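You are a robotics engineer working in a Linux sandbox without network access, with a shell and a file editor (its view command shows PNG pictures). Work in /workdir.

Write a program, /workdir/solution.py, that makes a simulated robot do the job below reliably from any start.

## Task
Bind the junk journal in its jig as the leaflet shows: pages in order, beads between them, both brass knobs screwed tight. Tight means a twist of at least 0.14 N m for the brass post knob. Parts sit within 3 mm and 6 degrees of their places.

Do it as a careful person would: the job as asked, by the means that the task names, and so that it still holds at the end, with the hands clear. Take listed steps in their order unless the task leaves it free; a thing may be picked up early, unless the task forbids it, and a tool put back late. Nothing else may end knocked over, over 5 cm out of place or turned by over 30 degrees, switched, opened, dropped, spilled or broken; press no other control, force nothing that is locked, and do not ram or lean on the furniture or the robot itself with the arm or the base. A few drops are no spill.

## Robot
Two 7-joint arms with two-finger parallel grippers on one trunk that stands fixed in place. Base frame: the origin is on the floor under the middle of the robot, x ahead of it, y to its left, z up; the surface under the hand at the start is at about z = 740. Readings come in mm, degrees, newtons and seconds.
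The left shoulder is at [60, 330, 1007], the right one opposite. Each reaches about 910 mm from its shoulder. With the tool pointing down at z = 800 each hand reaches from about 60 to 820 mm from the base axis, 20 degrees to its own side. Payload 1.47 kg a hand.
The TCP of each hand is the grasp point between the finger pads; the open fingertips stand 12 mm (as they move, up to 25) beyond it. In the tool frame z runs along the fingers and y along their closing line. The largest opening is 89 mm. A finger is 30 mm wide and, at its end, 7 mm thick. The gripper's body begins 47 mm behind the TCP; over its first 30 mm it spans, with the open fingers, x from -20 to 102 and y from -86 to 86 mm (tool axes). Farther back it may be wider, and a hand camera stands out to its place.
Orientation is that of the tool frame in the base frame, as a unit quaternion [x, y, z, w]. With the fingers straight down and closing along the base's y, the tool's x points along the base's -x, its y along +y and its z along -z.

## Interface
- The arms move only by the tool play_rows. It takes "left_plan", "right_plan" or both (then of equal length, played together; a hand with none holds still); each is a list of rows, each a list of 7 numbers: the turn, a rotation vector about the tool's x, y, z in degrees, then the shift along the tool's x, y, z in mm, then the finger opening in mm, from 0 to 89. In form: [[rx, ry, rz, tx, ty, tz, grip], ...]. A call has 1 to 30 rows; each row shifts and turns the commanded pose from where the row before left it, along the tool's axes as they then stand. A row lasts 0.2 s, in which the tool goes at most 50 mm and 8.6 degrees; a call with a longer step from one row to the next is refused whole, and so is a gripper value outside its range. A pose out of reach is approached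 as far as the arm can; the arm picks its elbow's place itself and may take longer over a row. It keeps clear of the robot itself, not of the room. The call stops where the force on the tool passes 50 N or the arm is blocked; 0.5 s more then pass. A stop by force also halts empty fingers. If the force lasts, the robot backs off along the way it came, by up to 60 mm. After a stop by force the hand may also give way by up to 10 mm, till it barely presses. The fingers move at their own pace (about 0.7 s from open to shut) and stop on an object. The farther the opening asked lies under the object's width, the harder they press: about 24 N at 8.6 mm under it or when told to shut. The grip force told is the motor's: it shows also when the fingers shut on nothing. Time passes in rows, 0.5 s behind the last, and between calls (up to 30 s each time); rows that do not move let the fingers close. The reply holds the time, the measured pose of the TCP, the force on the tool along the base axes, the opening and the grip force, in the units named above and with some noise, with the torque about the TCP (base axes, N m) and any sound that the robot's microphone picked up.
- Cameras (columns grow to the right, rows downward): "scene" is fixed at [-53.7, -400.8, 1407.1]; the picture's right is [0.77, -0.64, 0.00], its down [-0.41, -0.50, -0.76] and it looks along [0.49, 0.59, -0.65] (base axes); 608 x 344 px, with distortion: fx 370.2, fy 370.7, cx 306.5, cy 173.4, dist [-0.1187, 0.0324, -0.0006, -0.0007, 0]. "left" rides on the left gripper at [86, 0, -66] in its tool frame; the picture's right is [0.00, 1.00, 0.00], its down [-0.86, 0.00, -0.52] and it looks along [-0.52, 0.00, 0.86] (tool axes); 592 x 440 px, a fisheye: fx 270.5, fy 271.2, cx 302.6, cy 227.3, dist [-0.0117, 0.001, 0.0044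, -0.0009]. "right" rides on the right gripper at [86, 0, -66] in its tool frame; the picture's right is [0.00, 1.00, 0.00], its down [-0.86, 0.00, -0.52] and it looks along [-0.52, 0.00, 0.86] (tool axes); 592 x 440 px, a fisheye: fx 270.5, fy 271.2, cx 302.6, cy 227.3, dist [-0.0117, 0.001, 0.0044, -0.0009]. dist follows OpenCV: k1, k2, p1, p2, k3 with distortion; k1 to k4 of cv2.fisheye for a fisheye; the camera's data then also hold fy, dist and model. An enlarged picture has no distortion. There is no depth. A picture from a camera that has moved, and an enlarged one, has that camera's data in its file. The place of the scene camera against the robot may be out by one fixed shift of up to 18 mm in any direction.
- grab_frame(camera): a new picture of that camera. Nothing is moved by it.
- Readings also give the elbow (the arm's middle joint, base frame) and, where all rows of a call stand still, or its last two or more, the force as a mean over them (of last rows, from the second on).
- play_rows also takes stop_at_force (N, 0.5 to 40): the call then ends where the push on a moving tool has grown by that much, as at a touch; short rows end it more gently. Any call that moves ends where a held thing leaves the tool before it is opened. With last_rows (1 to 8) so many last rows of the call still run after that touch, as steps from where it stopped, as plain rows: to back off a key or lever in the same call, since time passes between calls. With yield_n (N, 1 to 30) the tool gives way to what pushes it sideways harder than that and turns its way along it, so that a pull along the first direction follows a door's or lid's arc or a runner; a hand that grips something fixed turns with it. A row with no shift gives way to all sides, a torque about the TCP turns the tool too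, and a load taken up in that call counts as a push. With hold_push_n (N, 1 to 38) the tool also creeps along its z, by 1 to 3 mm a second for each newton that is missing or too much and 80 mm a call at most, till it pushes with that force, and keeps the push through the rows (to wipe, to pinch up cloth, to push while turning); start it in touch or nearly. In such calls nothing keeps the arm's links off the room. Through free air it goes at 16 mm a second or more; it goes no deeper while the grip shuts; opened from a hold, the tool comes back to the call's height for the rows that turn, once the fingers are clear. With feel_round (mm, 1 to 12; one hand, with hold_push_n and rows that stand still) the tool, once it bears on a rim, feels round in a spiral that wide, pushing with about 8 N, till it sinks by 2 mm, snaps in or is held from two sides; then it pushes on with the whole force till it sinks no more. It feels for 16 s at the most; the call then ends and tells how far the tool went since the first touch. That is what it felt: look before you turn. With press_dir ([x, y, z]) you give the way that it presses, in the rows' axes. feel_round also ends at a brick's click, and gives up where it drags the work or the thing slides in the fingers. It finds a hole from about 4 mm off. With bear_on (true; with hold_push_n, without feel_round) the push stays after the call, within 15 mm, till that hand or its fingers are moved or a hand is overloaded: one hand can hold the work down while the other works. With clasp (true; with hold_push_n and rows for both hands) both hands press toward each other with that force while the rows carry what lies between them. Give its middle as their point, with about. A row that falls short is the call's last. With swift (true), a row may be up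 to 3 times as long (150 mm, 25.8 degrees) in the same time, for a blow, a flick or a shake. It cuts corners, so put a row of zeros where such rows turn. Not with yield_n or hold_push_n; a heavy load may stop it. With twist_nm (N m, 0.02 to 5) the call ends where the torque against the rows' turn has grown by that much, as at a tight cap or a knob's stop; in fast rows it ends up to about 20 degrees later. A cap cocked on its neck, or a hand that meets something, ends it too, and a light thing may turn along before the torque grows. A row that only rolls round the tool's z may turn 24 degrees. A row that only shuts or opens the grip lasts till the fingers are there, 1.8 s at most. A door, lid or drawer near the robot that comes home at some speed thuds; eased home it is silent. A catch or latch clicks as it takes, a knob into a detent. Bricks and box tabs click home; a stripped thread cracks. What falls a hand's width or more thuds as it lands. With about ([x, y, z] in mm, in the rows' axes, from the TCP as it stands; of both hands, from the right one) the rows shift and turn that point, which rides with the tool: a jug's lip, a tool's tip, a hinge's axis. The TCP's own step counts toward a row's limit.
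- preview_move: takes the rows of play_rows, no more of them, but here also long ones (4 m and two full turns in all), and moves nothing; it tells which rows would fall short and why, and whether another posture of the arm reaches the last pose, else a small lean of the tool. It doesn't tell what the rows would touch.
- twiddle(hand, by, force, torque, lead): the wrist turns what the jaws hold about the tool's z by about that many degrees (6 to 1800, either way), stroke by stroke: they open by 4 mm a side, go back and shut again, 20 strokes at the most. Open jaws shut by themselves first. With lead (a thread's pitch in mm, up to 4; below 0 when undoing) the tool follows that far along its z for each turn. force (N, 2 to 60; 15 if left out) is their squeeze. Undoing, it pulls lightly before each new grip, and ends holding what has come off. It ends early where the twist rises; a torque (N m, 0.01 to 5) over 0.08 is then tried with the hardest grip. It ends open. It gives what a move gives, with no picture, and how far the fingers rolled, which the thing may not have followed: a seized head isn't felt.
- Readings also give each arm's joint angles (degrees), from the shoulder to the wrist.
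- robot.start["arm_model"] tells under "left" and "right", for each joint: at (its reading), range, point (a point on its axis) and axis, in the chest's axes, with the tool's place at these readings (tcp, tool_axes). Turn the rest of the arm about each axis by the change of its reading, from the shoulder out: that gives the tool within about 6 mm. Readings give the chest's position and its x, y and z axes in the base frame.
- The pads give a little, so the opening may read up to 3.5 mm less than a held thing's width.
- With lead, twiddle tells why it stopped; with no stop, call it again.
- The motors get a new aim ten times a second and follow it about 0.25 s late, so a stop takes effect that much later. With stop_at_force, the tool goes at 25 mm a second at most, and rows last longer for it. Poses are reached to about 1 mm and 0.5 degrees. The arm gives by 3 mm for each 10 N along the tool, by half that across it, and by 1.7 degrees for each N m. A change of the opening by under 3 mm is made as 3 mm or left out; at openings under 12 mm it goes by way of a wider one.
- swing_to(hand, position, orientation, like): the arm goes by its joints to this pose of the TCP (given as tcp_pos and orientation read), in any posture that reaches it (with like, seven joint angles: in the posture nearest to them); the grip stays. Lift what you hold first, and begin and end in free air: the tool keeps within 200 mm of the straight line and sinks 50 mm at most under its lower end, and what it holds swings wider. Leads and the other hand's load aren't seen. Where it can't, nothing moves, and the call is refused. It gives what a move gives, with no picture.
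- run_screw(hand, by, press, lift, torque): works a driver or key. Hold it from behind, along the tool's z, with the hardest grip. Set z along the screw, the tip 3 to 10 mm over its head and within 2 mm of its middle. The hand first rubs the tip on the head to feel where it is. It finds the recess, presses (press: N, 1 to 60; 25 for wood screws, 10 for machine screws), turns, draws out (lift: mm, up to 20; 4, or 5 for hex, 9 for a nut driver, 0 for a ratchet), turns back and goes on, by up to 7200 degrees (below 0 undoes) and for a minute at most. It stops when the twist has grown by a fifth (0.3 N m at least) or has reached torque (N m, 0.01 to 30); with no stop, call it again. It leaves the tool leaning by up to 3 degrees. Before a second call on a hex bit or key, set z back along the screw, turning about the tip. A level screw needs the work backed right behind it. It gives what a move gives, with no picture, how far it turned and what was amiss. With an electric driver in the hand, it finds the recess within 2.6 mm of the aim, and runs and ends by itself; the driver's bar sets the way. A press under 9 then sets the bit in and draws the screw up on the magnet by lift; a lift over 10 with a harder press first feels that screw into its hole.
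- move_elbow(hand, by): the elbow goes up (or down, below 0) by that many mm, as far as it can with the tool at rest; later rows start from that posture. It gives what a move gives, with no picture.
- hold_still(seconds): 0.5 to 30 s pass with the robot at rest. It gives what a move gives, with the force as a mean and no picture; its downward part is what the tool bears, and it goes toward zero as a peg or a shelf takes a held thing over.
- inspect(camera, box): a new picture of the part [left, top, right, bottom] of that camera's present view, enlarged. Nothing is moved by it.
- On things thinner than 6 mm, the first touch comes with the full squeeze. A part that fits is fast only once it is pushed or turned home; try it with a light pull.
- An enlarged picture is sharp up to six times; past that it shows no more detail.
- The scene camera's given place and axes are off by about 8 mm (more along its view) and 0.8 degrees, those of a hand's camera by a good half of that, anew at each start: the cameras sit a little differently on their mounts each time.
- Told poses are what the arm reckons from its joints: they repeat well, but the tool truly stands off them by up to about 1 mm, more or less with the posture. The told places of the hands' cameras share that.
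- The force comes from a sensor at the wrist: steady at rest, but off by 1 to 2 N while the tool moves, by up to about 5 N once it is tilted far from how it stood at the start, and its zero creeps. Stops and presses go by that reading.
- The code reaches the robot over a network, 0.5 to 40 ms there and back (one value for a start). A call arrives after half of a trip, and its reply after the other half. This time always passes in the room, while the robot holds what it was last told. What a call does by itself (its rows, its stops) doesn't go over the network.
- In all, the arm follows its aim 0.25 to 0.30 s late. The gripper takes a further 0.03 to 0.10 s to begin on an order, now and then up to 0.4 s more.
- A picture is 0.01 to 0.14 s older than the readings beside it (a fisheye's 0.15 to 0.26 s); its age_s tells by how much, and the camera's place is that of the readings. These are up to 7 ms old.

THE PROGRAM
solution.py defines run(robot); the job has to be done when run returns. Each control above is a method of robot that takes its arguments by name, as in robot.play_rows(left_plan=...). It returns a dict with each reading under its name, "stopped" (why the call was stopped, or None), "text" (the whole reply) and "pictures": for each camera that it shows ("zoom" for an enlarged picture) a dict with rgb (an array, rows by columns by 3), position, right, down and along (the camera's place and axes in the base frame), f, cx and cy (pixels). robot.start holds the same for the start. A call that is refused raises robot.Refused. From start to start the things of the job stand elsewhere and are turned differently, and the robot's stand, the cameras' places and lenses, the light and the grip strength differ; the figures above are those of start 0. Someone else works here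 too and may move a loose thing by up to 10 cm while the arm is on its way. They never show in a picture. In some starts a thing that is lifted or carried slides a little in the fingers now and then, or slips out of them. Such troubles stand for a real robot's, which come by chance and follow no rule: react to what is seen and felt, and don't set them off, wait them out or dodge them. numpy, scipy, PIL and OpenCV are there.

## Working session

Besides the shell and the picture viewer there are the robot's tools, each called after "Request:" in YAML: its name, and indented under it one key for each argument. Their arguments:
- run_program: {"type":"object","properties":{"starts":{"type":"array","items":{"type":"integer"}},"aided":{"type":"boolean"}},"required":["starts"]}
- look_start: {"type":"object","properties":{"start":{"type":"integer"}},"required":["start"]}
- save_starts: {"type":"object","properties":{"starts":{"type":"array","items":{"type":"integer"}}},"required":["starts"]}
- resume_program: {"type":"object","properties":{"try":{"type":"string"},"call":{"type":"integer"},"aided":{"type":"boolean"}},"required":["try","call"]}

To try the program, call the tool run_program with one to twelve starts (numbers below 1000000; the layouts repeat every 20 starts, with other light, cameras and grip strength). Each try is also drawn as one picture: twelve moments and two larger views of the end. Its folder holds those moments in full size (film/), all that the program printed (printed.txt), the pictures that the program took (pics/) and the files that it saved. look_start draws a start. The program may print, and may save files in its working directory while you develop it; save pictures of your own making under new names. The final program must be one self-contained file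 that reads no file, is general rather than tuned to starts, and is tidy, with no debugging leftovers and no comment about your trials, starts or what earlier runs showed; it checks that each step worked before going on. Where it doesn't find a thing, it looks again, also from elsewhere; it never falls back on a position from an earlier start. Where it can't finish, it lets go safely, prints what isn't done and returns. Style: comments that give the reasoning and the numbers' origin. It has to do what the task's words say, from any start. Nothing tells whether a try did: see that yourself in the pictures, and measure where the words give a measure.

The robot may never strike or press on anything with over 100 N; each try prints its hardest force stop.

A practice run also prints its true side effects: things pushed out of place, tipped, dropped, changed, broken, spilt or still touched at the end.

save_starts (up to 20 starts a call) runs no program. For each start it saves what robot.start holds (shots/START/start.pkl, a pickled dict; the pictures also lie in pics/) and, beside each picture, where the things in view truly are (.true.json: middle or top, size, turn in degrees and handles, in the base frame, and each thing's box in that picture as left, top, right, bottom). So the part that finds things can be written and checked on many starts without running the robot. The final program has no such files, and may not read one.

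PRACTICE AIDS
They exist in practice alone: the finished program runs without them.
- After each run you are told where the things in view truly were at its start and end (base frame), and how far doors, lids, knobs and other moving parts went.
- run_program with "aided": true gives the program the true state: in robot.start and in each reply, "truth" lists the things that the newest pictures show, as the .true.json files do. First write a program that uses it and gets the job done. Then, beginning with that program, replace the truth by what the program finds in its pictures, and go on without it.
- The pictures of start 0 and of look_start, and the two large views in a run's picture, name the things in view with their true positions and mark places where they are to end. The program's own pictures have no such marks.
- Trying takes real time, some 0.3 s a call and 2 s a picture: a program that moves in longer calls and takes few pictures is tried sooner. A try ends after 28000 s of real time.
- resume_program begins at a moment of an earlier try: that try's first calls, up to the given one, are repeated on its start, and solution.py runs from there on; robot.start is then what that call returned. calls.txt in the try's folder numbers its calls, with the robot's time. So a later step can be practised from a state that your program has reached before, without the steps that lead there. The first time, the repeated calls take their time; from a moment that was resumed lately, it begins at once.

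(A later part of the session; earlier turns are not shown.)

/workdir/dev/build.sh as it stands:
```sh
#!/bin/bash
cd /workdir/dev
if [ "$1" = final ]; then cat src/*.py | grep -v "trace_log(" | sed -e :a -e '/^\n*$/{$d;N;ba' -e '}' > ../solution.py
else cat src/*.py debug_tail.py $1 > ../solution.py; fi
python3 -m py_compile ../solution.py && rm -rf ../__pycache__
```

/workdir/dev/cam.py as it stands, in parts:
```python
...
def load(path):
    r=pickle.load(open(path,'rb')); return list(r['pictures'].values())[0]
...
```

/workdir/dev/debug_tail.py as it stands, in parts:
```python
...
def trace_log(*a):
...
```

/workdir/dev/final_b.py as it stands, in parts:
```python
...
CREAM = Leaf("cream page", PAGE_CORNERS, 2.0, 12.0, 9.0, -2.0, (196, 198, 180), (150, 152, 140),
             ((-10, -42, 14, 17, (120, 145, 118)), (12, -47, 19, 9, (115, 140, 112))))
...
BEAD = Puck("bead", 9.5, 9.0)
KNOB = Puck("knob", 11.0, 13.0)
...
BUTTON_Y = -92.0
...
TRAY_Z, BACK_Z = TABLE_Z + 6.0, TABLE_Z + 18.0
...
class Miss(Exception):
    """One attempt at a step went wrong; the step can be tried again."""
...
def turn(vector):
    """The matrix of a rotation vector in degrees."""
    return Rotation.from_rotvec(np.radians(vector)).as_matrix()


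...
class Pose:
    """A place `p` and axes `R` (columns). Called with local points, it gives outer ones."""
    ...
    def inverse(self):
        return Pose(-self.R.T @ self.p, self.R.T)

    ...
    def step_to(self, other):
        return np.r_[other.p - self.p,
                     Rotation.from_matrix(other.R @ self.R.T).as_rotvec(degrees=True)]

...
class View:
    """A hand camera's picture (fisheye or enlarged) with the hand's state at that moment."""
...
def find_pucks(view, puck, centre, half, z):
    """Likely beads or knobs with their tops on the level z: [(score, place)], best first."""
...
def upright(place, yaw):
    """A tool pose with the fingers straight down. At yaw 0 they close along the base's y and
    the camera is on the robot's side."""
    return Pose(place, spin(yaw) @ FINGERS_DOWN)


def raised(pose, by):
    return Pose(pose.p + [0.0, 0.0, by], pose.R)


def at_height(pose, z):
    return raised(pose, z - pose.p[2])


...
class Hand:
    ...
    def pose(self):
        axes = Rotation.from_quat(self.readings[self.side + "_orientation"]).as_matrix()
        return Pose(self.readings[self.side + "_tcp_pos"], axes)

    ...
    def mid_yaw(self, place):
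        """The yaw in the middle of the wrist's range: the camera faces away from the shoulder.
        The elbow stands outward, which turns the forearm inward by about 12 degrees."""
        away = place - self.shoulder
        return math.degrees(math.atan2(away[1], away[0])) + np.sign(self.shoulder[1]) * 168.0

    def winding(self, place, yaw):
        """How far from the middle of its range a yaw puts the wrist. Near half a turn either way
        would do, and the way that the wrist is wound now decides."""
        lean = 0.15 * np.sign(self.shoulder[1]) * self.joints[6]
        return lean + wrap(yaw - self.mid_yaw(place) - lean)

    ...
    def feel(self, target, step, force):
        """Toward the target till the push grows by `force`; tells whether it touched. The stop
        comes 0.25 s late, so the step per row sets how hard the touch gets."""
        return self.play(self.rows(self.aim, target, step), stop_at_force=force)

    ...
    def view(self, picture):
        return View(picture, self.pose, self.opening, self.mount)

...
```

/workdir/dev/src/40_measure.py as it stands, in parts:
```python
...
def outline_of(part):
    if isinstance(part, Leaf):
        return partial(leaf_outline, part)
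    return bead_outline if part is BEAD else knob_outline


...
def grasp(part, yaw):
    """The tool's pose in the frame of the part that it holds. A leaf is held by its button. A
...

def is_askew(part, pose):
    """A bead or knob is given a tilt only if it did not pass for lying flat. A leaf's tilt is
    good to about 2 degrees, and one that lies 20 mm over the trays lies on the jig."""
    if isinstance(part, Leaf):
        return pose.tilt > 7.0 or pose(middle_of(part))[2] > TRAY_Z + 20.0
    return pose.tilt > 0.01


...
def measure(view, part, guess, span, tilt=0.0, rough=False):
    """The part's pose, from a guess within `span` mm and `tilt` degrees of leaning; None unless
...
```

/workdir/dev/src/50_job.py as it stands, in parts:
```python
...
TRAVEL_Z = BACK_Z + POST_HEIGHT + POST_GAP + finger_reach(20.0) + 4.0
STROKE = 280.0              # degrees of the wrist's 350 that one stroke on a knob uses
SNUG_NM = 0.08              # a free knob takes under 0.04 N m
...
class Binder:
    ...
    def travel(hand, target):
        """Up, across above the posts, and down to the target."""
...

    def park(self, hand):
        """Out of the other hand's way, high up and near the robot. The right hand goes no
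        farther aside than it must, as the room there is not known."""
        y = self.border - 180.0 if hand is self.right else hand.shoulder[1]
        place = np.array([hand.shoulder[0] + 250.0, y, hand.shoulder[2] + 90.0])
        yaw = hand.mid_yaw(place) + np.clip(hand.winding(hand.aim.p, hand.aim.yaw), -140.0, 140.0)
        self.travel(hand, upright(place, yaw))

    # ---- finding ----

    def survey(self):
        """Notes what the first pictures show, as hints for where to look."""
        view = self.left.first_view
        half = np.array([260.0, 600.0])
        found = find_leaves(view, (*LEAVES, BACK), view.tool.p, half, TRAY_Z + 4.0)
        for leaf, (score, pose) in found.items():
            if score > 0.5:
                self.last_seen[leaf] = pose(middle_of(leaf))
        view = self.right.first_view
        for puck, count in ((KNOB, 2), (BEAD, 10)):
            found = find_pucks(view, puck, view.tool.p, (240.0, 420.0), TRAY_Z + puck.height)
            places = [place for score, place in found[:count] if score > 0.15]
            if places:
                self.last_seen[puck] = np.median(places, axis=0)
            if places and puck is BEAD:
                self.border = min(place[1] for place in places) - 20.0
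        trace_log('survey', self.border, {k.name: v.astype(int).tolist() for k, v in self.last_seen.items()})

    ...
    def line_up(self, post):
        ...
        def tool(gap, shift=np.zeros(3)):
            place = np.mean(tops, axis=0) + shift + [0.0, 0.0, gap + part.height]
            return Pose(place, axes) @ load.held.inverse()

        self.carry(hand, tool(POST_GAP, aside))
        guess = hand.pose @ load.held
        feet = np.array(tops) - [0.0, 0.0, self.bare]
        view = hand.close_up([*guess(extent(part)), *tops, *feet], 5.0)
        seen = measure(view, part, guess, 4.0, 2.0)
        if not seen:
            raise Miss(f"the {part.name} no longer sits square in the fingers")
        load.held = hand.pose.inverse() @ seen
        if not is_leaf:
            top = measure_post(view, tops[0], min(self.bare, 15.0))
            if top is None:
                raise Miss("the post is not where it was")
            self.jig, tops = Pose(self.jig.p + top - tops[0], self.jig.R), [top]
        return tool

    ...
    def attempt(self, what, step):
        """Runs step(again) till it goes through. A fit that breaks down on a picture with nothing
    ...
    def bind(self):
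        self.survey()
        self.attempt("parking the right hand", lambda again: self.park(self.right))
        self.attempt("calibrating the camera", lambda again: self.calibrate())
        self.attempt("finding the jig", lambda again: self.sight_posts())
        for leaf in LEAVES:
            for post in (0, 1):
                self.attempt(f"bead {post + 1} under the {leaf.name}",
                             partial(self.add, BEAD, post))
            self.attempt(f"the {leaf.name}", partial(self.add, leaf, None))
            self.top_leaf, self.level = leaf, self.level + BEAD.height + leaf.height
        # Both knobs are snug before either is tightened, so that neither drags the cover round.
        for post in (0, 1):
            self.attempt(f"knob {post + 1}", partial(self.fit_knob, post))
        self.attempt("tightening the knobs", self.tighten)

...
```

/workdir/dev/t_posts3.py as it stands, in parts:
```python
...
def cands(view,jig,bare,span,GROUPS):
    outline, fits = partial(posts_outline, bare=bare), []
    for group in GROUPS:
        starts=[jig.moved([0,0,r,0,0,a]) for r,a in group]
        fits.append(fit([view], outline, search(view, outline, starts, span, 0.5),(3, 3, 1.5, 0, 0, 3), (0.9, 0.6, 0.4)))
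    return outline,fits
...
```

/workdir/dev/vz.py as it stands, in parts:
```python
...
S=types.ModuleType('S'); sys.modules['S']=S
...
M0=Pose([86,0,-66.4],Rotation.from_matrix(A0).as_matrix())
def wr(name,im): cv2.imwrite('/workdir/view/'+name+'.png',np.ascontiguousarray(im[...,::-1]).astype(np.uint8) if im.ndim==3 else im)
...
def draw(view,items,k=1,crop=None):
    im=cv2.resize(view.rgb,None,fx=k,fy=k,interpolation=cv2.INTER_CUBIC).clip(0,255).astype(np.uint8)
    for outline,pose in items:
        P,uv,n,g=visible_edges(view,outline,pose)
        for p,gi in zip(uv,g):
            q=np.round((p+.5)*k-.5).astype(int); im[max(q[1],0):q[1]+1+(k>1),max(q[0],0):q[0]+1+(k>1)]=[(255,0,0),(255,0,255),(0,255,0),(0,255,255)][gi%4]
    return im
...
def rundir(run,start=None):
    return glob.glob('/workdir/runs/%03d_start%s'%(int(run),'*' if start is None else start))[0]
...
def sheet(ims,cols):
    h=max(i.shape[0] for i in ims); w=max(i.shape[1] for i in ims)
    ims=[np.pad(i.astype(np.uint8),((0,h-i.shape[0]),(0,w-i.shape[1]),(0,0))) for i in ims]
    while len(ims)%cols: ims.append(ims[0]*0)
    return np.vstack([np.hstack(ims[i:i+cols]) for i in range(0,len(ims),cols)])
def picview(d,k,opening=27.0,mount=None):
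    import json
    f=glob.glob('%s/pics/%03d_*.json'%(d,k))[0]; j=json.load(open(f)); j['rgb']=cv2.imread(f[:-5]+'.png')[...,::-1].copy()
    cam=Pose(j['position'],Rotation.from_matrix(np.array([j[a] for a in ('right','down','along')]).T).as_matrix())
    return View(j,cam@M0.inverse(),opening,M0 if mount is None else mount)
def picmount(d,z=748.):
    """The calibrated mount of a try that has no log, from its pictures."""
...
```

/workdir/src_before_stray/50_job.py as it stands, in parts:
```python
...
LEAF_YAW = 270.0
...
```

View /workdir/runs/065_start211/film.png

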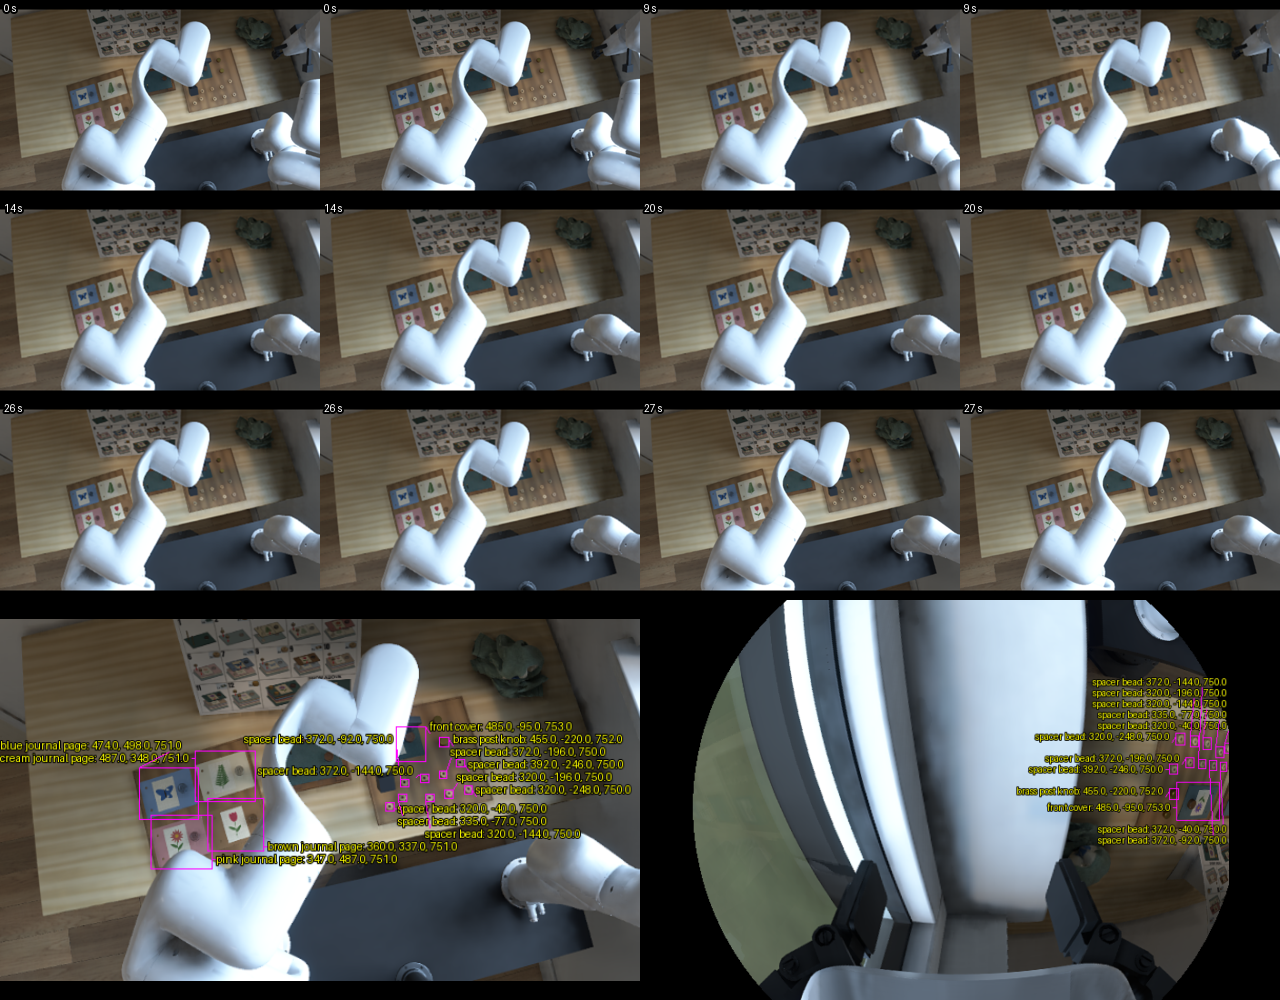

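```bash
cd /workdir/dev; sed -n 95,180p src/20_find.py; ls /workdir/shots | tr '\n' ' '
```

```text
def middle_of(part):
    """The middle of a part's top face, in its own frame."""
    return np.append(np.mean(part.corners, axis=0), 0.0) if isinstance(part, Leaf) else np.zeros(3)


def peaks(score, points, least, apart):
    """The places of a score map's maxima over `least`, best first."""
    top = (score >= cv2.dilate(score, np.ones((apart, apart), np.uint8))) & (score > least)
    return sorted(zip(score[top].tolist(), points[top]), key=lambda peak: -peak[0])


def find_pucks(view, puck, centre, half, z):
    """Likely beads or knobs with their tops on the level z: [(score, place)], best first."""
    image, valid, points = plan(view, centre, half, z, 1.0)
    if not valid.any():
        return []
    image = hues(cv2.GaussianBlur(image, (0, 0), 0.7))
    r = np.hypot(*np.mgrid[-16:17, -16:17])

    def mean(layer, inner, outer):
        zone = ((r >= inner) & (r < outer)).astype(np.float32)
        return cv2.filter2D(layer, -1, zone / zone.sum())

    def band(layer, inner, outer):
        middle = mean(layer, inner, outer)
        return middle, np.sqrt(np.maximum(mean(layer * layer, inner, outer) - middle ** 2, 0))

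    light, red, blue = np.moveaxis(image, -1, 0)
    if puck is BEAD:
        # An even, pale ring of bare wood with a dark bore, lighter than what is round it.
        face, uneven = band(light, 4.5, 8.0)
        score = np.minimum(face - mean(light, 0.0, 2.5), 2.5 * (face - mean(light, 10.5, 14.0)))
        wooden = (mean(blue, 4.5, 8.0) < 0.1) & (mean(red, 4.5, 8.0) > -0.1)
        score = np.where(wooden, score - uneven, 0.0)
    else:
        # Brass, dull or shining, has far less blue than the wood, and about as much red.
        face, uneven = band(-blue, 0.0, 9.0)
        wood = np.maximum(mean(-blue, 13.0, 16.0), np.percentile(-blue[valid], 35))
        redness = np.abs(mean(red, 0.0, 9.0) - np.median(red[valid]))
        score = face - wood - 0.5 * uneven - np.maximum(redness - 0.15, 0.0)
    score = score * cv2.erode(valid.astype(np.uint8), np.ones((15, 15), np.uint8))
    return peaks(score.astype(np.float32), points, 0.08, 17)


def find_lumps(view, centre, half, z):
    """Likely beads however they lie: pale wood with an edge on all sides, 5 to 13 mm from its
    middle. Returns [(score, place)], best first."""
    image, valid, points = plan(view, centre, half, z, 1.0)
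    if not valid.any():
        return []
    image = hues(cv2.GaussianBlur(image, (0, 0), 1.0))
    dx, dy = (cv2.Sobel(image, cv2.CV_32F, *d, scale=1 / 8) for d in ((1, 0), (0, 1)))
    y, x = np.mgrid[-13:14, -13:14]
    edges = []
    for c, s, _ in ring([0, 0, 0], 1.0, 12)[0].tolist():
        steep = np.linalg.norm(dx * c + dy * s, axis=2) - np.linalg.norm(dx * s - dy * c, axis=2)
        sector = (abs(x * c + y * s - 9.0) < 4.0) & (abs(x * s - y * c) < 2.0)
        edges.append(cv2.dilate(steep, sector.astype(np.uint8)))
    # From 0 for steps as faint as the wood's grain to 1 for twenty times that.
    score = np.log(np.clip(edges, 0.002, 0.04) / 0.002).mean(0) / math.log(20.0)
    tint = cv2.blur(image, (9, 9)) - np.median(image[valid], axis=0)
    wooden = (tint[..., 0] > -0.08) & (np.linalg.norm(tint[..., 1:], axis=2) < 0.22)
    wooden &= cv2.erode(valid.astype(np.uint8), np.ones((25, 25), np.uint8)) > 0
    return peaks(cv2.GaussianBlur(score * wooden, (0, 0), 2.0).astype(np.float32), points, 0.55, 19)


def clutter(view, centre, half, z):
    """Where the colour steps, on a plan of the level z with 2 mm a pixel: (map, its points).
    Wood grain and soft shadows stay under the threshold; what does not show counts as taken."""
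    image, valid, points = plan(view, centre, half, z, 2.0)
    image = hues(cv2.GaussianBlur(image, (0, 0), 0.8))
    step = cv2.morphologyEx(image, cv2.MORPH_GRADIENT, np.ones((3, 3), np.uint8))
    return (np.linalg.norm(step, axis=2) > 0.1) | ~valid, points


def off_ground(view, puck, pose):
    """As `clutter`, round a bead or knob, but all that lies beyond a step counts as taken: the
    tray is a wall to one that lies on the table."""
    taken, points = clutter(view, pose.p, (44.0, 44.0), pose.p[2] - puck.height / 2)
    _, patches = cv2.connectedComponents((~taken).astype(np.uint8), connectivity=4)
    near = np.linalg.norm((points - pose.p)[..., :2], axis=-1) < puck.radius + 11.0
    return patches != np.bincount(patches[near & ~taken], minlength=1).argmax(), points


0 1 10 11 12 13 14 15 16 17 18 19 2 3 4 5 6 7 8 9 
```

```bash
cd /workdir/dev; cat > t_border.py <<'E'
from vz import *
import json,os
def first(d):
    j=json.load(open(d+'/pics/000_right.json')); j['rgb']=cv2.imread(d+'/pics/000_right.png')[...,::-1].copy()
    cam=Pose(j['position'],Rotation.from_matrix(np.array([j[a] for a in ('right','down','along')]).T).as_matrix())
    return View(j,cam@M0.inverse(),89.,M0)
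true={}
for l in range(20):
    T=[]
    for f in glob.glob('/workdir/shots/%d/pics/*right*.true.json'%l)+glob.glob('/workdir/shots/%d/*right*.true.json'%l):
        T=json.load(open(f))
    true[l]=T
seen={}
for d in sorted(glob.glob('/workdir/runs/*_start*'))+glob.glob('/workdir/shots/*'):
    if os.path.exists(d+'/pics/000_right.json'): seen[int(d.split('start')[-1].split('/')[-1])]=d
out={}
for s,d in sorted(seen.items()):
    v=first(d); out[s]=([(sc,p) for sc,p in find_pucks(v,BEAD,v.tool.p,(240.,420.),TRAY_Z+9)[:14]],[(sc,p) for sc,p in find_pucks(v,KNOB,v.tool.p,(240.,420.),TRAY_Z+13)[:4]],v.tool.p)
pickle.dump(out,open('/tmp/cands.pkl','wb'))
print(str(true[11])[:500])
for sc,p in out[211][0]: print(round(sc,2),p)
wr('a',first(seen[211]).rgb)
E
time python3 t_border.py
```

```text
{'time_s': 0.0, 'things': [{'name': 'spacer bead', 'centre': [320.0, -40.0, 750.0], 'size': [19.0, 19.0, 9.0], 'yaw': -90.0, 'tilt': 0, 'foot_top_z': [746.0, 755.0], 'box': [495, 110, 510, 126]}, {'name': 'spacer bead', 'centre': [335.0, -77.0, 750.0], 'size': [19.0, 19.0, 9.0], 'yaw': -34.0, 'tilt': 0, 'foot_top_z': [746.0, 755.0], 'box': [478, 115, 492, 130]}, {'name': 'cream journal page', 'centre': [487.0, 348.0, 751.0], 'size': [134.0, 99.0, 11.0], 'yaw': -85.0, 'tilt': 0, 'foot_top_z': [74
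0.27 [ 400.04 -252.37  755.  ]
0.23 [ 329.04 -254.37  755.  ]
0.23 [ 329.04 -204.37  755.  ]
0.2 [ 380.04 -152.37  755.  ]
0.17 [343.04 -87.37 755.  ]
0.17 [ 625.04 -494.37  755.  ]
0.17 [ 379.04 -102.37  755.  ]
0.17 [ 329.04 -153.37  755.  ]
0.14 [ 380.04 -203.37  755.  ]
0.13 [379.04 -51.37 755.  ]
0.08 [ 214.04 -190.37  755.  ]
real	0m25.870s
user	0m23.919s
sys	0m1.808s
```

View /workdir/view/a.png

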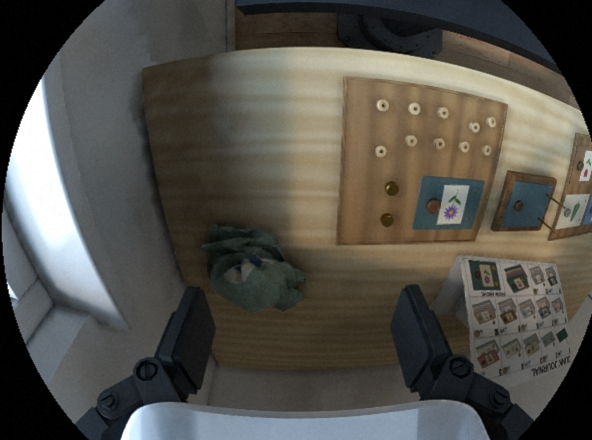

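```bash
cd /workdir/dev; cat > t_border2.py <<'E'
import pickle,json,glob,numpy as np
out=pickle.load(open('/tmp/cands.pkl','rb')); true={}
for l in range(20):
    T=json.load(open(glob.glob('/workdir/shots/%d/pics/*right*.true.json'%l)[0]))['things']
    true[l]=np.array([t['centre'] for t in T if t['name']=='spacer bead'])
E=[]
for s,(B,K,tool) in out.items():
    t=true[s%20]; P=np.array([p for sc,p in B[:10] if sc>.15]); old=P[:,1].min()
    P2=np.array([p for sc,p in B[:10] if sc>.12])
    mid=np.median(P2,0); G=P2[np.linalg.norm(P2-mid,axis=1)<170]; new=G[:,1].min()
    false=[np.round([sc,*p[:2]],2) for sc,p in B[:10] if sc>.12 and np.linalg.norm(t[:,:2]-p[:2],axis=1).min()>25]
    E.append([old-t[:,1].min(),new-t[:,1].min(),len(P),len(G),np.linalg.norm(G-mid,axis=1).max(),tool[1]-t[:,1].min()])
    if false or abs(E[-1][0])>20 or abs(E[-1][1])>20 or len(P)<7: print(s,np.round(E[-1]),false)
print(len(E),np.round(np.percentile(E,[0,5,50,95,100],axis=0)))
E
python3 t_border2.py; cat /workdir/runs/065_start202/calls.txt | wc -l; ls /workdir/runs/065_start202/pics | grep png | sed -n 24,42p | tr '\n' ' '
```

```text
2 [ -6.  -6.   5.   6. 102. -93.] []
11 [   1.    1.    6.    7.  118. -108.] []
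28 [  -7.   -7.    2.    4.   46. -119.] []
31 [  -3.   -3.    6.    8.   93. -210.] []
733
105_zoom.png 110_zoom.png 119_zoom.png 130_zoom.png 135_zoom.png 137_left.png 139_zoom.png 144_zoom.png 152_zoom.png 155_zoom.png 158_zoom.png 168_zoom.png 173_zoom.png 176_zoom.png 179_left.png 181_zoom.png 184_zoom.png 186_left.png 188_zoom.png Traceback (most recent call last):
  File "/workdir/dev/t_border2.py", line 8, in <module>
    t=true[s%20]; P=np.array([p for sc,p in B[:10] if sc>.15]); old=P[:,1].min()
                                                                    ~^^^^^
IndexError: too many indices for array: array is 1-dimensional, but 2 were indexed
```

```bash
cd /workdir/dev; sed -i 's/old=P\[:,1\].min()/old=P[:,1].min() if len(P) else 999/; s/    mid=np.median(P2,0)/    if not len(P2): print(s,"none",[round(b[0],2) for b in B]); continue\n    mid=np.median(P2,0)/' t_border2.py; python3 t_border2.py
```

```text
2 [ -6.  -6.   5.   6. 102. -93.] []
11 [   1.    1.    6.    7.  118. -108.] []
28 [  -7.   -7.    2.    4.   46. -119.] []
31 [  -3.   -3.    6.    8.   93. -210.] []
34 none [0.1, 0.09]
37 [ -8.  -8.   6.   8. 124. -75.] []
112 [   2.    2.    5.    5.  105. -103.] []
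202 [ -5.  -5.   8.   7. 126. -86.] [array([1.6000e-01, 6.0154e+02, 1.3432e+02])]
205 [  -1.   -1.    6.    7.   91. -205.] []
211 [-246.   -6.    8.    9.  127. -122.] [array([ 1.7000e-01,  6.2504e+02, -4.9437e+02])]
67 [[-246.  -10.    2.    4.   46. -210.]
 [  -8.   -8.    6.    7.   92. -186.]
 [  -2.   -2.   10.   10.  110.  -84.]
 [   3.    3.   10.   10.  124.   -5.]
 [   6.    6.   10.   10.  132.   15.]]
```

```bash
cd /workdir/dev; python3 - <<'E'
p='src/50_job.py'; s=open(p).read()
old=s[s.index('    def park(self, hand):'):s.index('    # ---- finding ----')]
new='''    def parking(self, hand):
        """A pose out of the other hand's way, high up and near the robot. The right hand goes no
        farther aside than it must, as the room there is not known."""
        y = self.border - PARK_GAP if hand is self.right else hand.shoulder[1]
        place = np.array([hand.shoulder[0] + 250.0, y, hand.shoulder[2] + 90.0])
        yaw = hand.mid_yaw(place) + np.clip(hand.winding(hand.aim.p, hand.aim.yaw), -140.0, 140.0)
        return upright(place, yaw)

    def park(self, hand):
        self.travel(hand, self.parking(hand))

    def make_room(self):
        """Parks the right hand for the first time. It feels its way aside, and if it meets a wall
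        it stays 50 mm off that and leaves the left hand less of the table."""
        hand, target = self.right, self.parking(self.right)
        self.travel(hand, at_height(hand.aim, target.p[2]))
        if hand.feel(target, 3.0, 8.0):
            self.border = hand.pose.p[1] + 50.0 + PARK_GAP
        self.park(hand)

'''
s=s.replace(old,new)
old=s[s.index("        for puck, count in ((KNOB, 2), (BEAD, 10)):"):s.index("        trace_log('survey'")]
new='''        knobs, beads = (find_pucks(view, puck, view.tool.p, (240.0, 420.0), TRAY_Z + puck.height)
                        for puck in (KNOB, BEAD))
        knobs = [place for score, place in knobs[:2] if score > 0.15]
        if knobs:
            self.last_seen[KNOB] = np.median(knobs, axis=0)
        # A fold of cloth can pass for a bead, but the ten lie together on a tray 340 mm long.
        beads = [place for score, place in beads[:10] if score > 0.12]
        beads = [one for one in beads if np.linalg.norm(one - np.median(beads, axis=0)) < 170.0]
        if len(beads) >= 3:
            self.last_seen[BEAD] = np.median(beads, axis=0)
            self.border = min(place[1] for place in beads) - 20.0
'''
s=s.replace(old,new)
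s=s.replace('''lambda again: self.park(self.right))''','''lambda again: self.make_room())''')
s=s.replace('''STROKE = 280.0 ''','''PARK_GAP = 180.0            # between the two TCPs: a gripper is 172 mm wide
STROKE = 280.0 ''')
open(p,'w').write(s)
E
cat > x_cal.py <<'E'

def run(robot):
    b = Binder(robot)
    b.survey()
    print('border', b.border)
    if abs(b.border + 274) < 3: b.border = -514.0
    b.attempt("parking the right hand", lambda again: b.make_room())
    print('border', b.border, b.right.pose.p, b.right.joints)
    raise SystemExit("parking test only")
E
./build.sh x_cal.py
cat > t_202.py <<'E'
from vz import *
d=rundir(65,202); m=picmount(d,748.)
S.trace_log=lambda *a: print(*a)
ims=[]
for k in (144,152,155,158):
    v=picview(d,k,24,m); g=v.tool@grasp(CREAM,LEAF_YAW).inverse()
    if k==144: g=raised(g,-31)
    p=S.measure(v,CREAM,g,10. if k==144 else 4.,2.); print(k,p is not None,v.tool.p,v.tool.yaw)
    ims.append(draw(v,[(outline_of(CREAM),p or g)]))
wr('a',sheet(ims,2))
E
python3 t_202.py; python3 -c "
import json
T=json.load(open('/workdir/shots/11/pics/000_right.true.json'))['things']
print([(t['name'],t['centre'],t['size']) for t in T if 'bead' not in t['name'] and 'page' not in t['name']])"
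```

```text
/workdir/runs/065_start202 blue page [0.17 0.13 0.26 0.13 0.13 0.16 0.15 0.19] [ 1.37  1.31 -4.58  0.27  0.51 -0.25]
  measure cream page [-0.3  -0.17 -0.29  0.07  0.24  0.13] [1.   0.99 1.   1.  ]
  tint [0.03 0.32 0.45 0.42 0.58]
144 True [410.92 379.55 805.11] -99.59481621451856
  measure cream page [-0.03  0.06 -6.92 -3.91  0.05  0.09] [0.92 0.99 1.   1.  ]
  tint [0.04 0.34 0.44 0.46 0.59]
152 True [425.72 180.85 862.27] -90.30696458786905
  measure cream page [ 2.5   1.25 -1.36 -0.85 -0.61 -1.44] [0.56 0.36 0.22 0.97]
155 False [425.64 180.95 862.07] -90.30016632415835
  measure cream page [ 2.66  1.11 -1.16 -0.57 -0.31 -1.57] [0.57 0.33 0.25 0.97]
158 False [425.44 180.92 862.3 ] -89.78497954582191
[('front cover', [485.0, -95.0, 753.0], [140.0, 105.0, 14.0]), ('brass post knob', [455.0, -220.0, 752.0], [22.0, 22.0, 13.0])]
```

Request:
run_program:
  starts: [211,34]

```text
start 211: the program crashed; ended at 35 s after 7 calls; force stops 0; side effects: none; picture: runs/066_start211/film.png
truly, at the start (base frame, mm): spacer bead middle [320.0, -40.0, 750.0], turned -90.0 degrees; spacer bead middle [335.0, -77.0, 750.0], turned -34.0 degrees; cream journal page middle [487.0, 348.0, 751.0], turned -85.0 degrees; spacer bead middle [320.0, -144.0, 750.0], turned -90.0 degrees; spacer bead middle [320.0, -196.0, 750.0], turned -90.0 degrees; pink journal page middle [347.0, 487.0, 751.0], turned -85.0 degrees; spacer bead middle [320.0, -248.0, 750.0], turned -90.0 degrees; spacer bead middle [372.0, -40.0, 750.0], turned -90.0 degrees; blue journal page middle [474.0, 498.0, 751.0], turned -85.0 degrees; spacer bead middle [372.0, -92.0, 750.0], turned -90.0 degrees; spacer bead middle [372.0, -144.0, 750.0], turned -90.0 degrees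; brown journal page middle [360.0, 337.0, 751.0], turned -85.0 degrees; spacer bead middle [372.0, -196.0, 750.0], turned -90.0 degrees; spacer bead middle [392.0, -246.0, 750.0], turned 173.0 degrees; front cover middle [485.0, -95.0, 753.0], turned -90.0 degrees; brass post knob middle [455.0, -220.0, 752.0], turned 90.0 degrees
truly, at the end (base frame, mm): spacer bead middle [320.0, -40.0, 750.0], turned -90.0 degrees; spacer bead middle [335.0, -77.0, 750.0], turned -34.0 degrees; cream journal page middle [487.0, 348.0, 751.0], turned -85.0 degrees; spacer bead middle [320.0, -144.0, 750.0], turned -90.0 degrees; spacer bead middle [320.0, -196.0, 750.0], turned -90.0 degrees; pink journal page middle [347.0, 487.0, 751.0], turned -85.0 degrees; spacer bead middle [320.0, -248.0, 750.0], turned -90.0 degrees; spacer bead middle [372.0, -40.0, 750.0], turned -90.0 degrees; blue journal page middle [474.0, 498.0, 751.0], turned -85.0 degrees; spacer bead middle [372.0, -92.0, 750.0], turned -90.0 degrees; spacer bead middle [372.0, -144.0, 750.0], turned -90.0 degrees; brown journal page middle [360.0, 337.0, 751.0], turned -85.0 degrees; spacer bead middle [372.0, -196.0, 750.0], turned -90.0 degrees; spacer bead middle [392.0, -246.0, 750.0], turned 173.0 degrees; front cover middle [485.0, -95.0, 753.0], turned -90.0 degrees; brass post knob middle [455.0, -220.0, 752.0], turned 90.0 degrees
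border -274.5
border -448.9 [ 309.9 -629.2 1097.1] [-50.1, -16.4, -0.2, 112.3, 0.3, 84.6, 127.7]
parking test only

start 34: the program crashed; ended at 34 s after 8 calls; force stops 0; side effects: none; picture: runs/066_start34/film.png
truly, at the start (base frame, mm): spacer bead middle [277.0, 36.0, 750.0], turned -103.0 degrees; spacer bead middle [269.0, -3.0, 750.0], turned -89.0 degrees; cream journal page middle [435.0, 411.0, 751.0], turned -93.0 degrees; spacer bead middle [269.0, -55.0, 750.0], turned -89.0 degrees; spacer bead middle [270.0, -107.0, 750.0], turned -89.0 degrees; pink journal page middle [315.0, 568.0, 751.0], turned -93.0 degrees; spacer bead middle [271.0, -159.0, 750.0], turned -89.0 degrees; spacer bead middle [320.0, 50.0, 750.0], turned -89.0 degrees; blue journal page middle [442.0, 561.0, 751.0], turned -93.0 degrees; spacer bead middle [321.0, -2.0, 750.0], turned -89.0 degrees; spacer bead middle [321.0, -54.0, 750.0], turned -89.0 degrees; brown journal page middle [307.0, 418.0, 751.0], turned -93.0 degrees; spacer bead middle [322.0, -106.0, 750.0], turned -89.0 degrees; spacer bead middle [323.0, -158.0, 750.0], turned -89.0 degrees; front cover middle [434.0, -4.0, 753.0], turned -89.0 degrees; brass post knob middle [423.0, -119.0, 752.0], turned -52.0 degrees
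truly, at the end (base frame, mm): spacer bead middle [277.0, 36.0, 750.0], turned -103.0 degrees; spacer bead middle [269.0, -3.0, 750.0], turned -89.0 degrees; cream journal page middle [435.0, 411.0, 751.0], turned -93.0 degrees; spacer bead middle [269.0, -55.0, 750.0], turned -89.0 degrees; spacer bead middle [270.0, -107.0, 750.0], turned -89.0 degrees; pink journal page middle [315.0, 568.0, 751.0], turned -93.0 degrees; spacer bead middle [271.0, -159.0, 750.0], turned -89.0 degrees; spacer bead middle [320.0, 50.0, 750.0], turned -89.0 degrees; blue journal page middle [442.0, 561.0, 751.0], turned -93.0 degrees; spacer bead middle [321.0, -2.0, 750.0], turned -89.0 degrees; spacer bead middle [321.0, -54.0, 750.0], turned -89.0 degrees; brown journal page middle [307.0, 418.0, 751.0], turned -93.0 degrees; spacer bead middle [322.0, -106.0, 750.0], turned -89.0 degrees; spacer bead middle [323.0, -158.0, 750.0], turned -89.0 degrees; front cover middle [434.0, -4.0, 753.0], turned -89.0 degrees; brass post knob middle [423.0, -119.0, 752.0], turned -52.0 degrees
border -237.2
border -237.2 [ 310.2 -417.1 1097.3] [-39.5, -42.3, 12.4, 130.0, 8.6, 91.8, -162.9]
parking test only
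```

View /workdir/view/a.png

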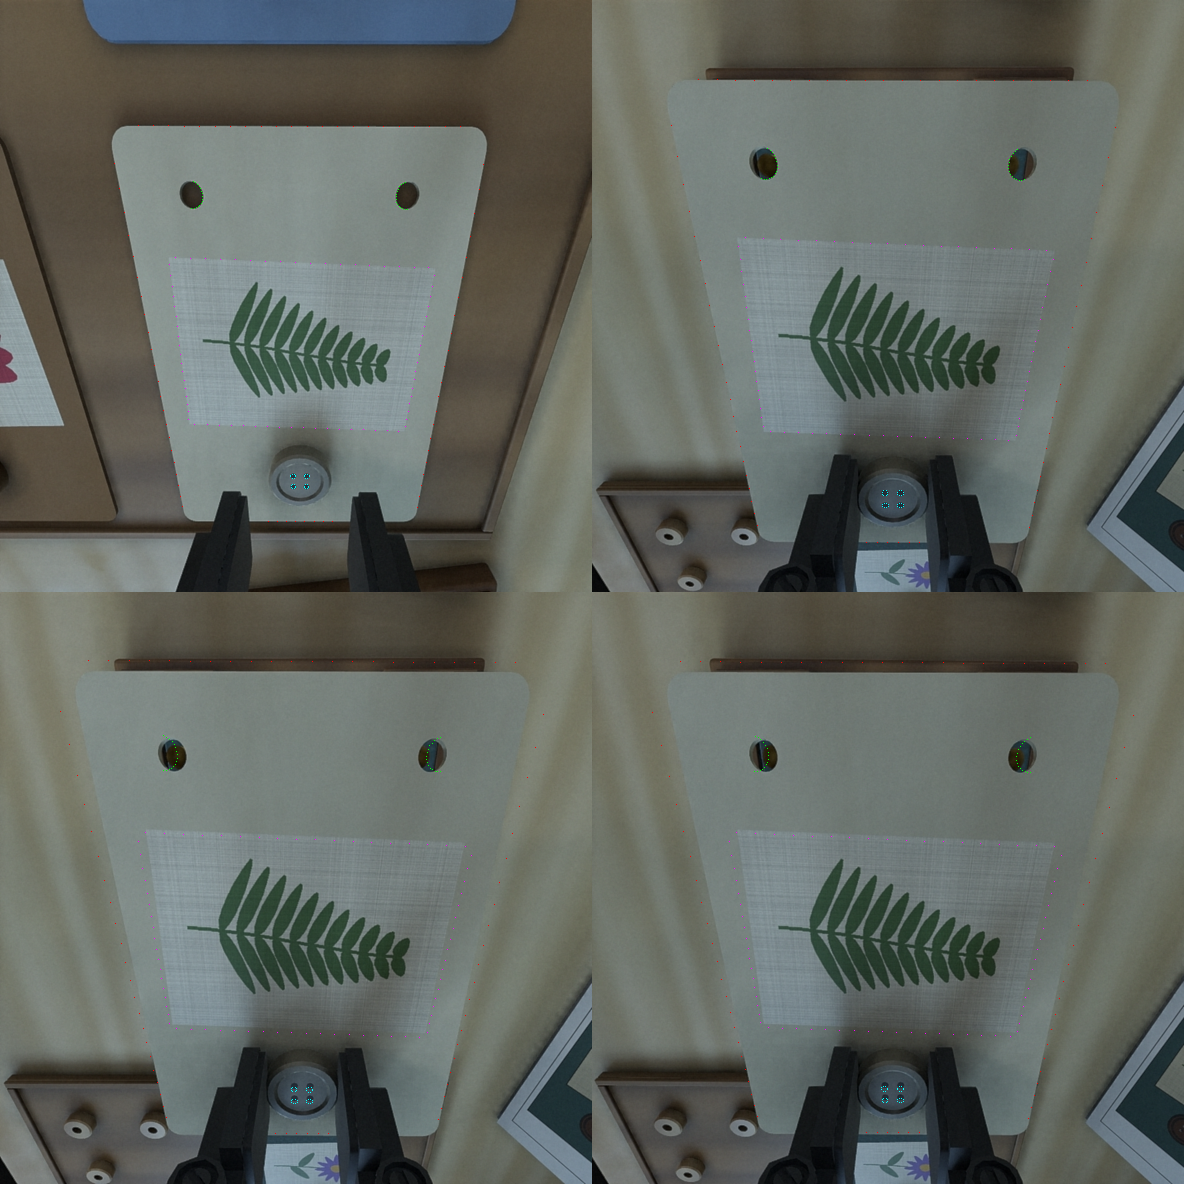

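```bash
cd /workdir/dev; python3 - <<'E'
p='src/50_job.py'; s=open(p).read()
s=s.replace("# A fold of cloth can pass for a bead, but the ten lie together on a tray 340 mm long.","# A fold of cloth can pass for a bead, but the ten lie within 135 mm of their middle.")
old='''        seen = measure(view, part, guess, 4.0, 2.0)
        if not seen:
            raise Miss(f"the {part.name} no longer sits square in the fingers")
'''
new='''        guesses = [sagged(guess, by) for by in (0.0, 3.0, 6.0)] if is_leaf else [guess]
        seen = next(filter(None, (measure(view, part, one, 4.0, 2.0) for one in guesses)), None)
        if not seen:
            raise Miss(f"the {part.name} no longer sits square in the fingers")
'''
assert old in s; s=s.replace(old,new); open(p,'w').write(s)
p='src/40_measure.py'; s=open(p).read()
s=s.replace('''def is_askew(part, pose):''','''def sagged(pose, degrees):
    """A held leaf's pose once its spine has sunk by this angle about the button."""
    button = Pose([0.0, BUTTON_Y, 0.0])
    return pose @ Pose(button.p, turn([-degrees, 0.0, 0.0])) @ button.inverse()


def is_askew(part, pose):''')
open(p,'w').write(s)
E
cat > t_202.py <<'E'
from vz import *
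d=rundir(65,202); m=picmount(d,748.)
for k in (152,155,158):
    v=picview(d,k,24,m); g=v.tool@grasp(CREAM,LEAF_YAW).inverse()
    print(k,[(lambda p: p and g.step_to(p))(S.measure(v,CREAM,sagged(g,a),4.,2.)) for a in (0,3,6)])
E
python3 t_202.py; ./build.sh final; cp ../solution.py final_c.py; awk 'length>100' final_c.py; grep -n -i "trace_log\|trial\|start [0-9]" final_c.py; diff final_b.py final_c.py
```

```text
152 [array([-0.03,  0.06, -6.92, -3.91,  0.05,  0.09]), array([-0.03,  0.06, -6.92, -3.92,  0.05,  0.09]), array([-0.03,  0.06, -6.92, -3.92,  0.04,  0.09])]
155 [None, array([-0.03,  0.04, -6.91, -3.9 ,  0.02,  0.09]), array([-0.03,  0.04, -6.91, -3.9 ,  0.02,  0.09])]
158 [None, array([-0.04,  0.05, -6.98, -3.95,  0.04,  0.09]), array([-0.04,  0.05, -6.98, -3.95,  0.04,  0.09])]
949a950,955
> def sagged(pose, degrees):
>     """A held leaf's pose once its spine has sunk by this angle about the button."""
>     button = Pose([0.0, BUTTON_Y, 0.0])
>     return pose @ Pose(button.p, turn([-degrees, 0.0, 0.0])) @ button.inverse()
> 
> 
1097a1104
> PARK_GAP = 180.0            # between the two TCPs: a gripper is 172 mm wide
1184,1185c1191,1192
<     def park(self, hand):
<         """Out of the other hand's way, high up and near the robot. The right hand goes no
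---
>     def parking(self, hand):
>         """A pose out of the other hand's way, high up and near the robot. The right hand goes no
1187c1194
<         y = self.border - 180.0 if hand is self.right else hand.shoulder[1]
---
>         y = self.border - PARK_GAP if hand is self.right else hand.shoulder[1]
1190c1197,1209
<         self.travel(hand, upright(place, yaw))
---
>         return upright(place, yaw)
> 
>     def park(self, hand):
>         self.travel(hand, self.parking(hand))
> 
>     def make_room(self):
>         """Parks the right hand for the first time. It feels its way aside, and if it meets a wall
>         it stays 50 mm off that and leaves the left hand less of the table."""
>         hand, target = self.right, self.parking(self.right)
>         self.travel(hand, at_height(hand.aim, target.p[2]))
>         if hand.feel(target, 3.0, 8.0):
>             self.border = hand.pose.p[1] + 50.0 + PARK_GAP
>         self.park(hand)
1203,1209c1222,1232
<         for puck, count in ((KNOB, 2), (BEAD, 10)):
<             found = find_pucks(view, puck, view.tool.p, (240.0, 420.0), TRAY_Z + puck.height)
<             places = [place for score, place in found[:count] if score > 0.15]
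<             if places:
<                 self.last_seen[puck] = np.median(places, axis=0)
<             if places and puck is BEAD:
<                 self.border = min(place[1] for place in places) - 20.0
---
>         knobs, beads = (find_pucks(view, puck, view.tool.p, (240.0, 420.0), TRAY_Z + puck.height)
>                         for puck in (KNOB, BEAD))
>         knobs = [place for score, place in knobs[:2] if score > 0.15]
>         if knobs:
>             self.last_seen[KNOB] = np.median(knobs, axis=0)
>         # A fold of cloth can pass for a bead, but the ten lie within 135 mm of their middle.
>         beads = [place for score, place in beads[:10] if score > 0.12]
>         beads = [one for one in beads if np.linalg.norm(one - np.median(beads, axis=0)) < 170.0]
>         if len(beads) >= 3:
>             self.last_seen[BEAD] = np.median(beads, axis=0)
>             self.border = min(place[1] for place in beads) - 20.0
1523c1546,1547
<         seen = measure(view, part, guess, 4.0, 2.0)
---
>         guesses = [sagged(guess, by) for by in (0.0, 3.0, 6.0)] if is_leaf else [guess]
>         seen = next(filter(None, (measure(view, part, one, 4.0, 2.0) for one in guesses)), None)
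1719c1743
<         self.attempt("parking the right hand", lambda again: self.park(self.right))
---
>         self.attempt("parking the right hand", lambda again: self.make_room())
```

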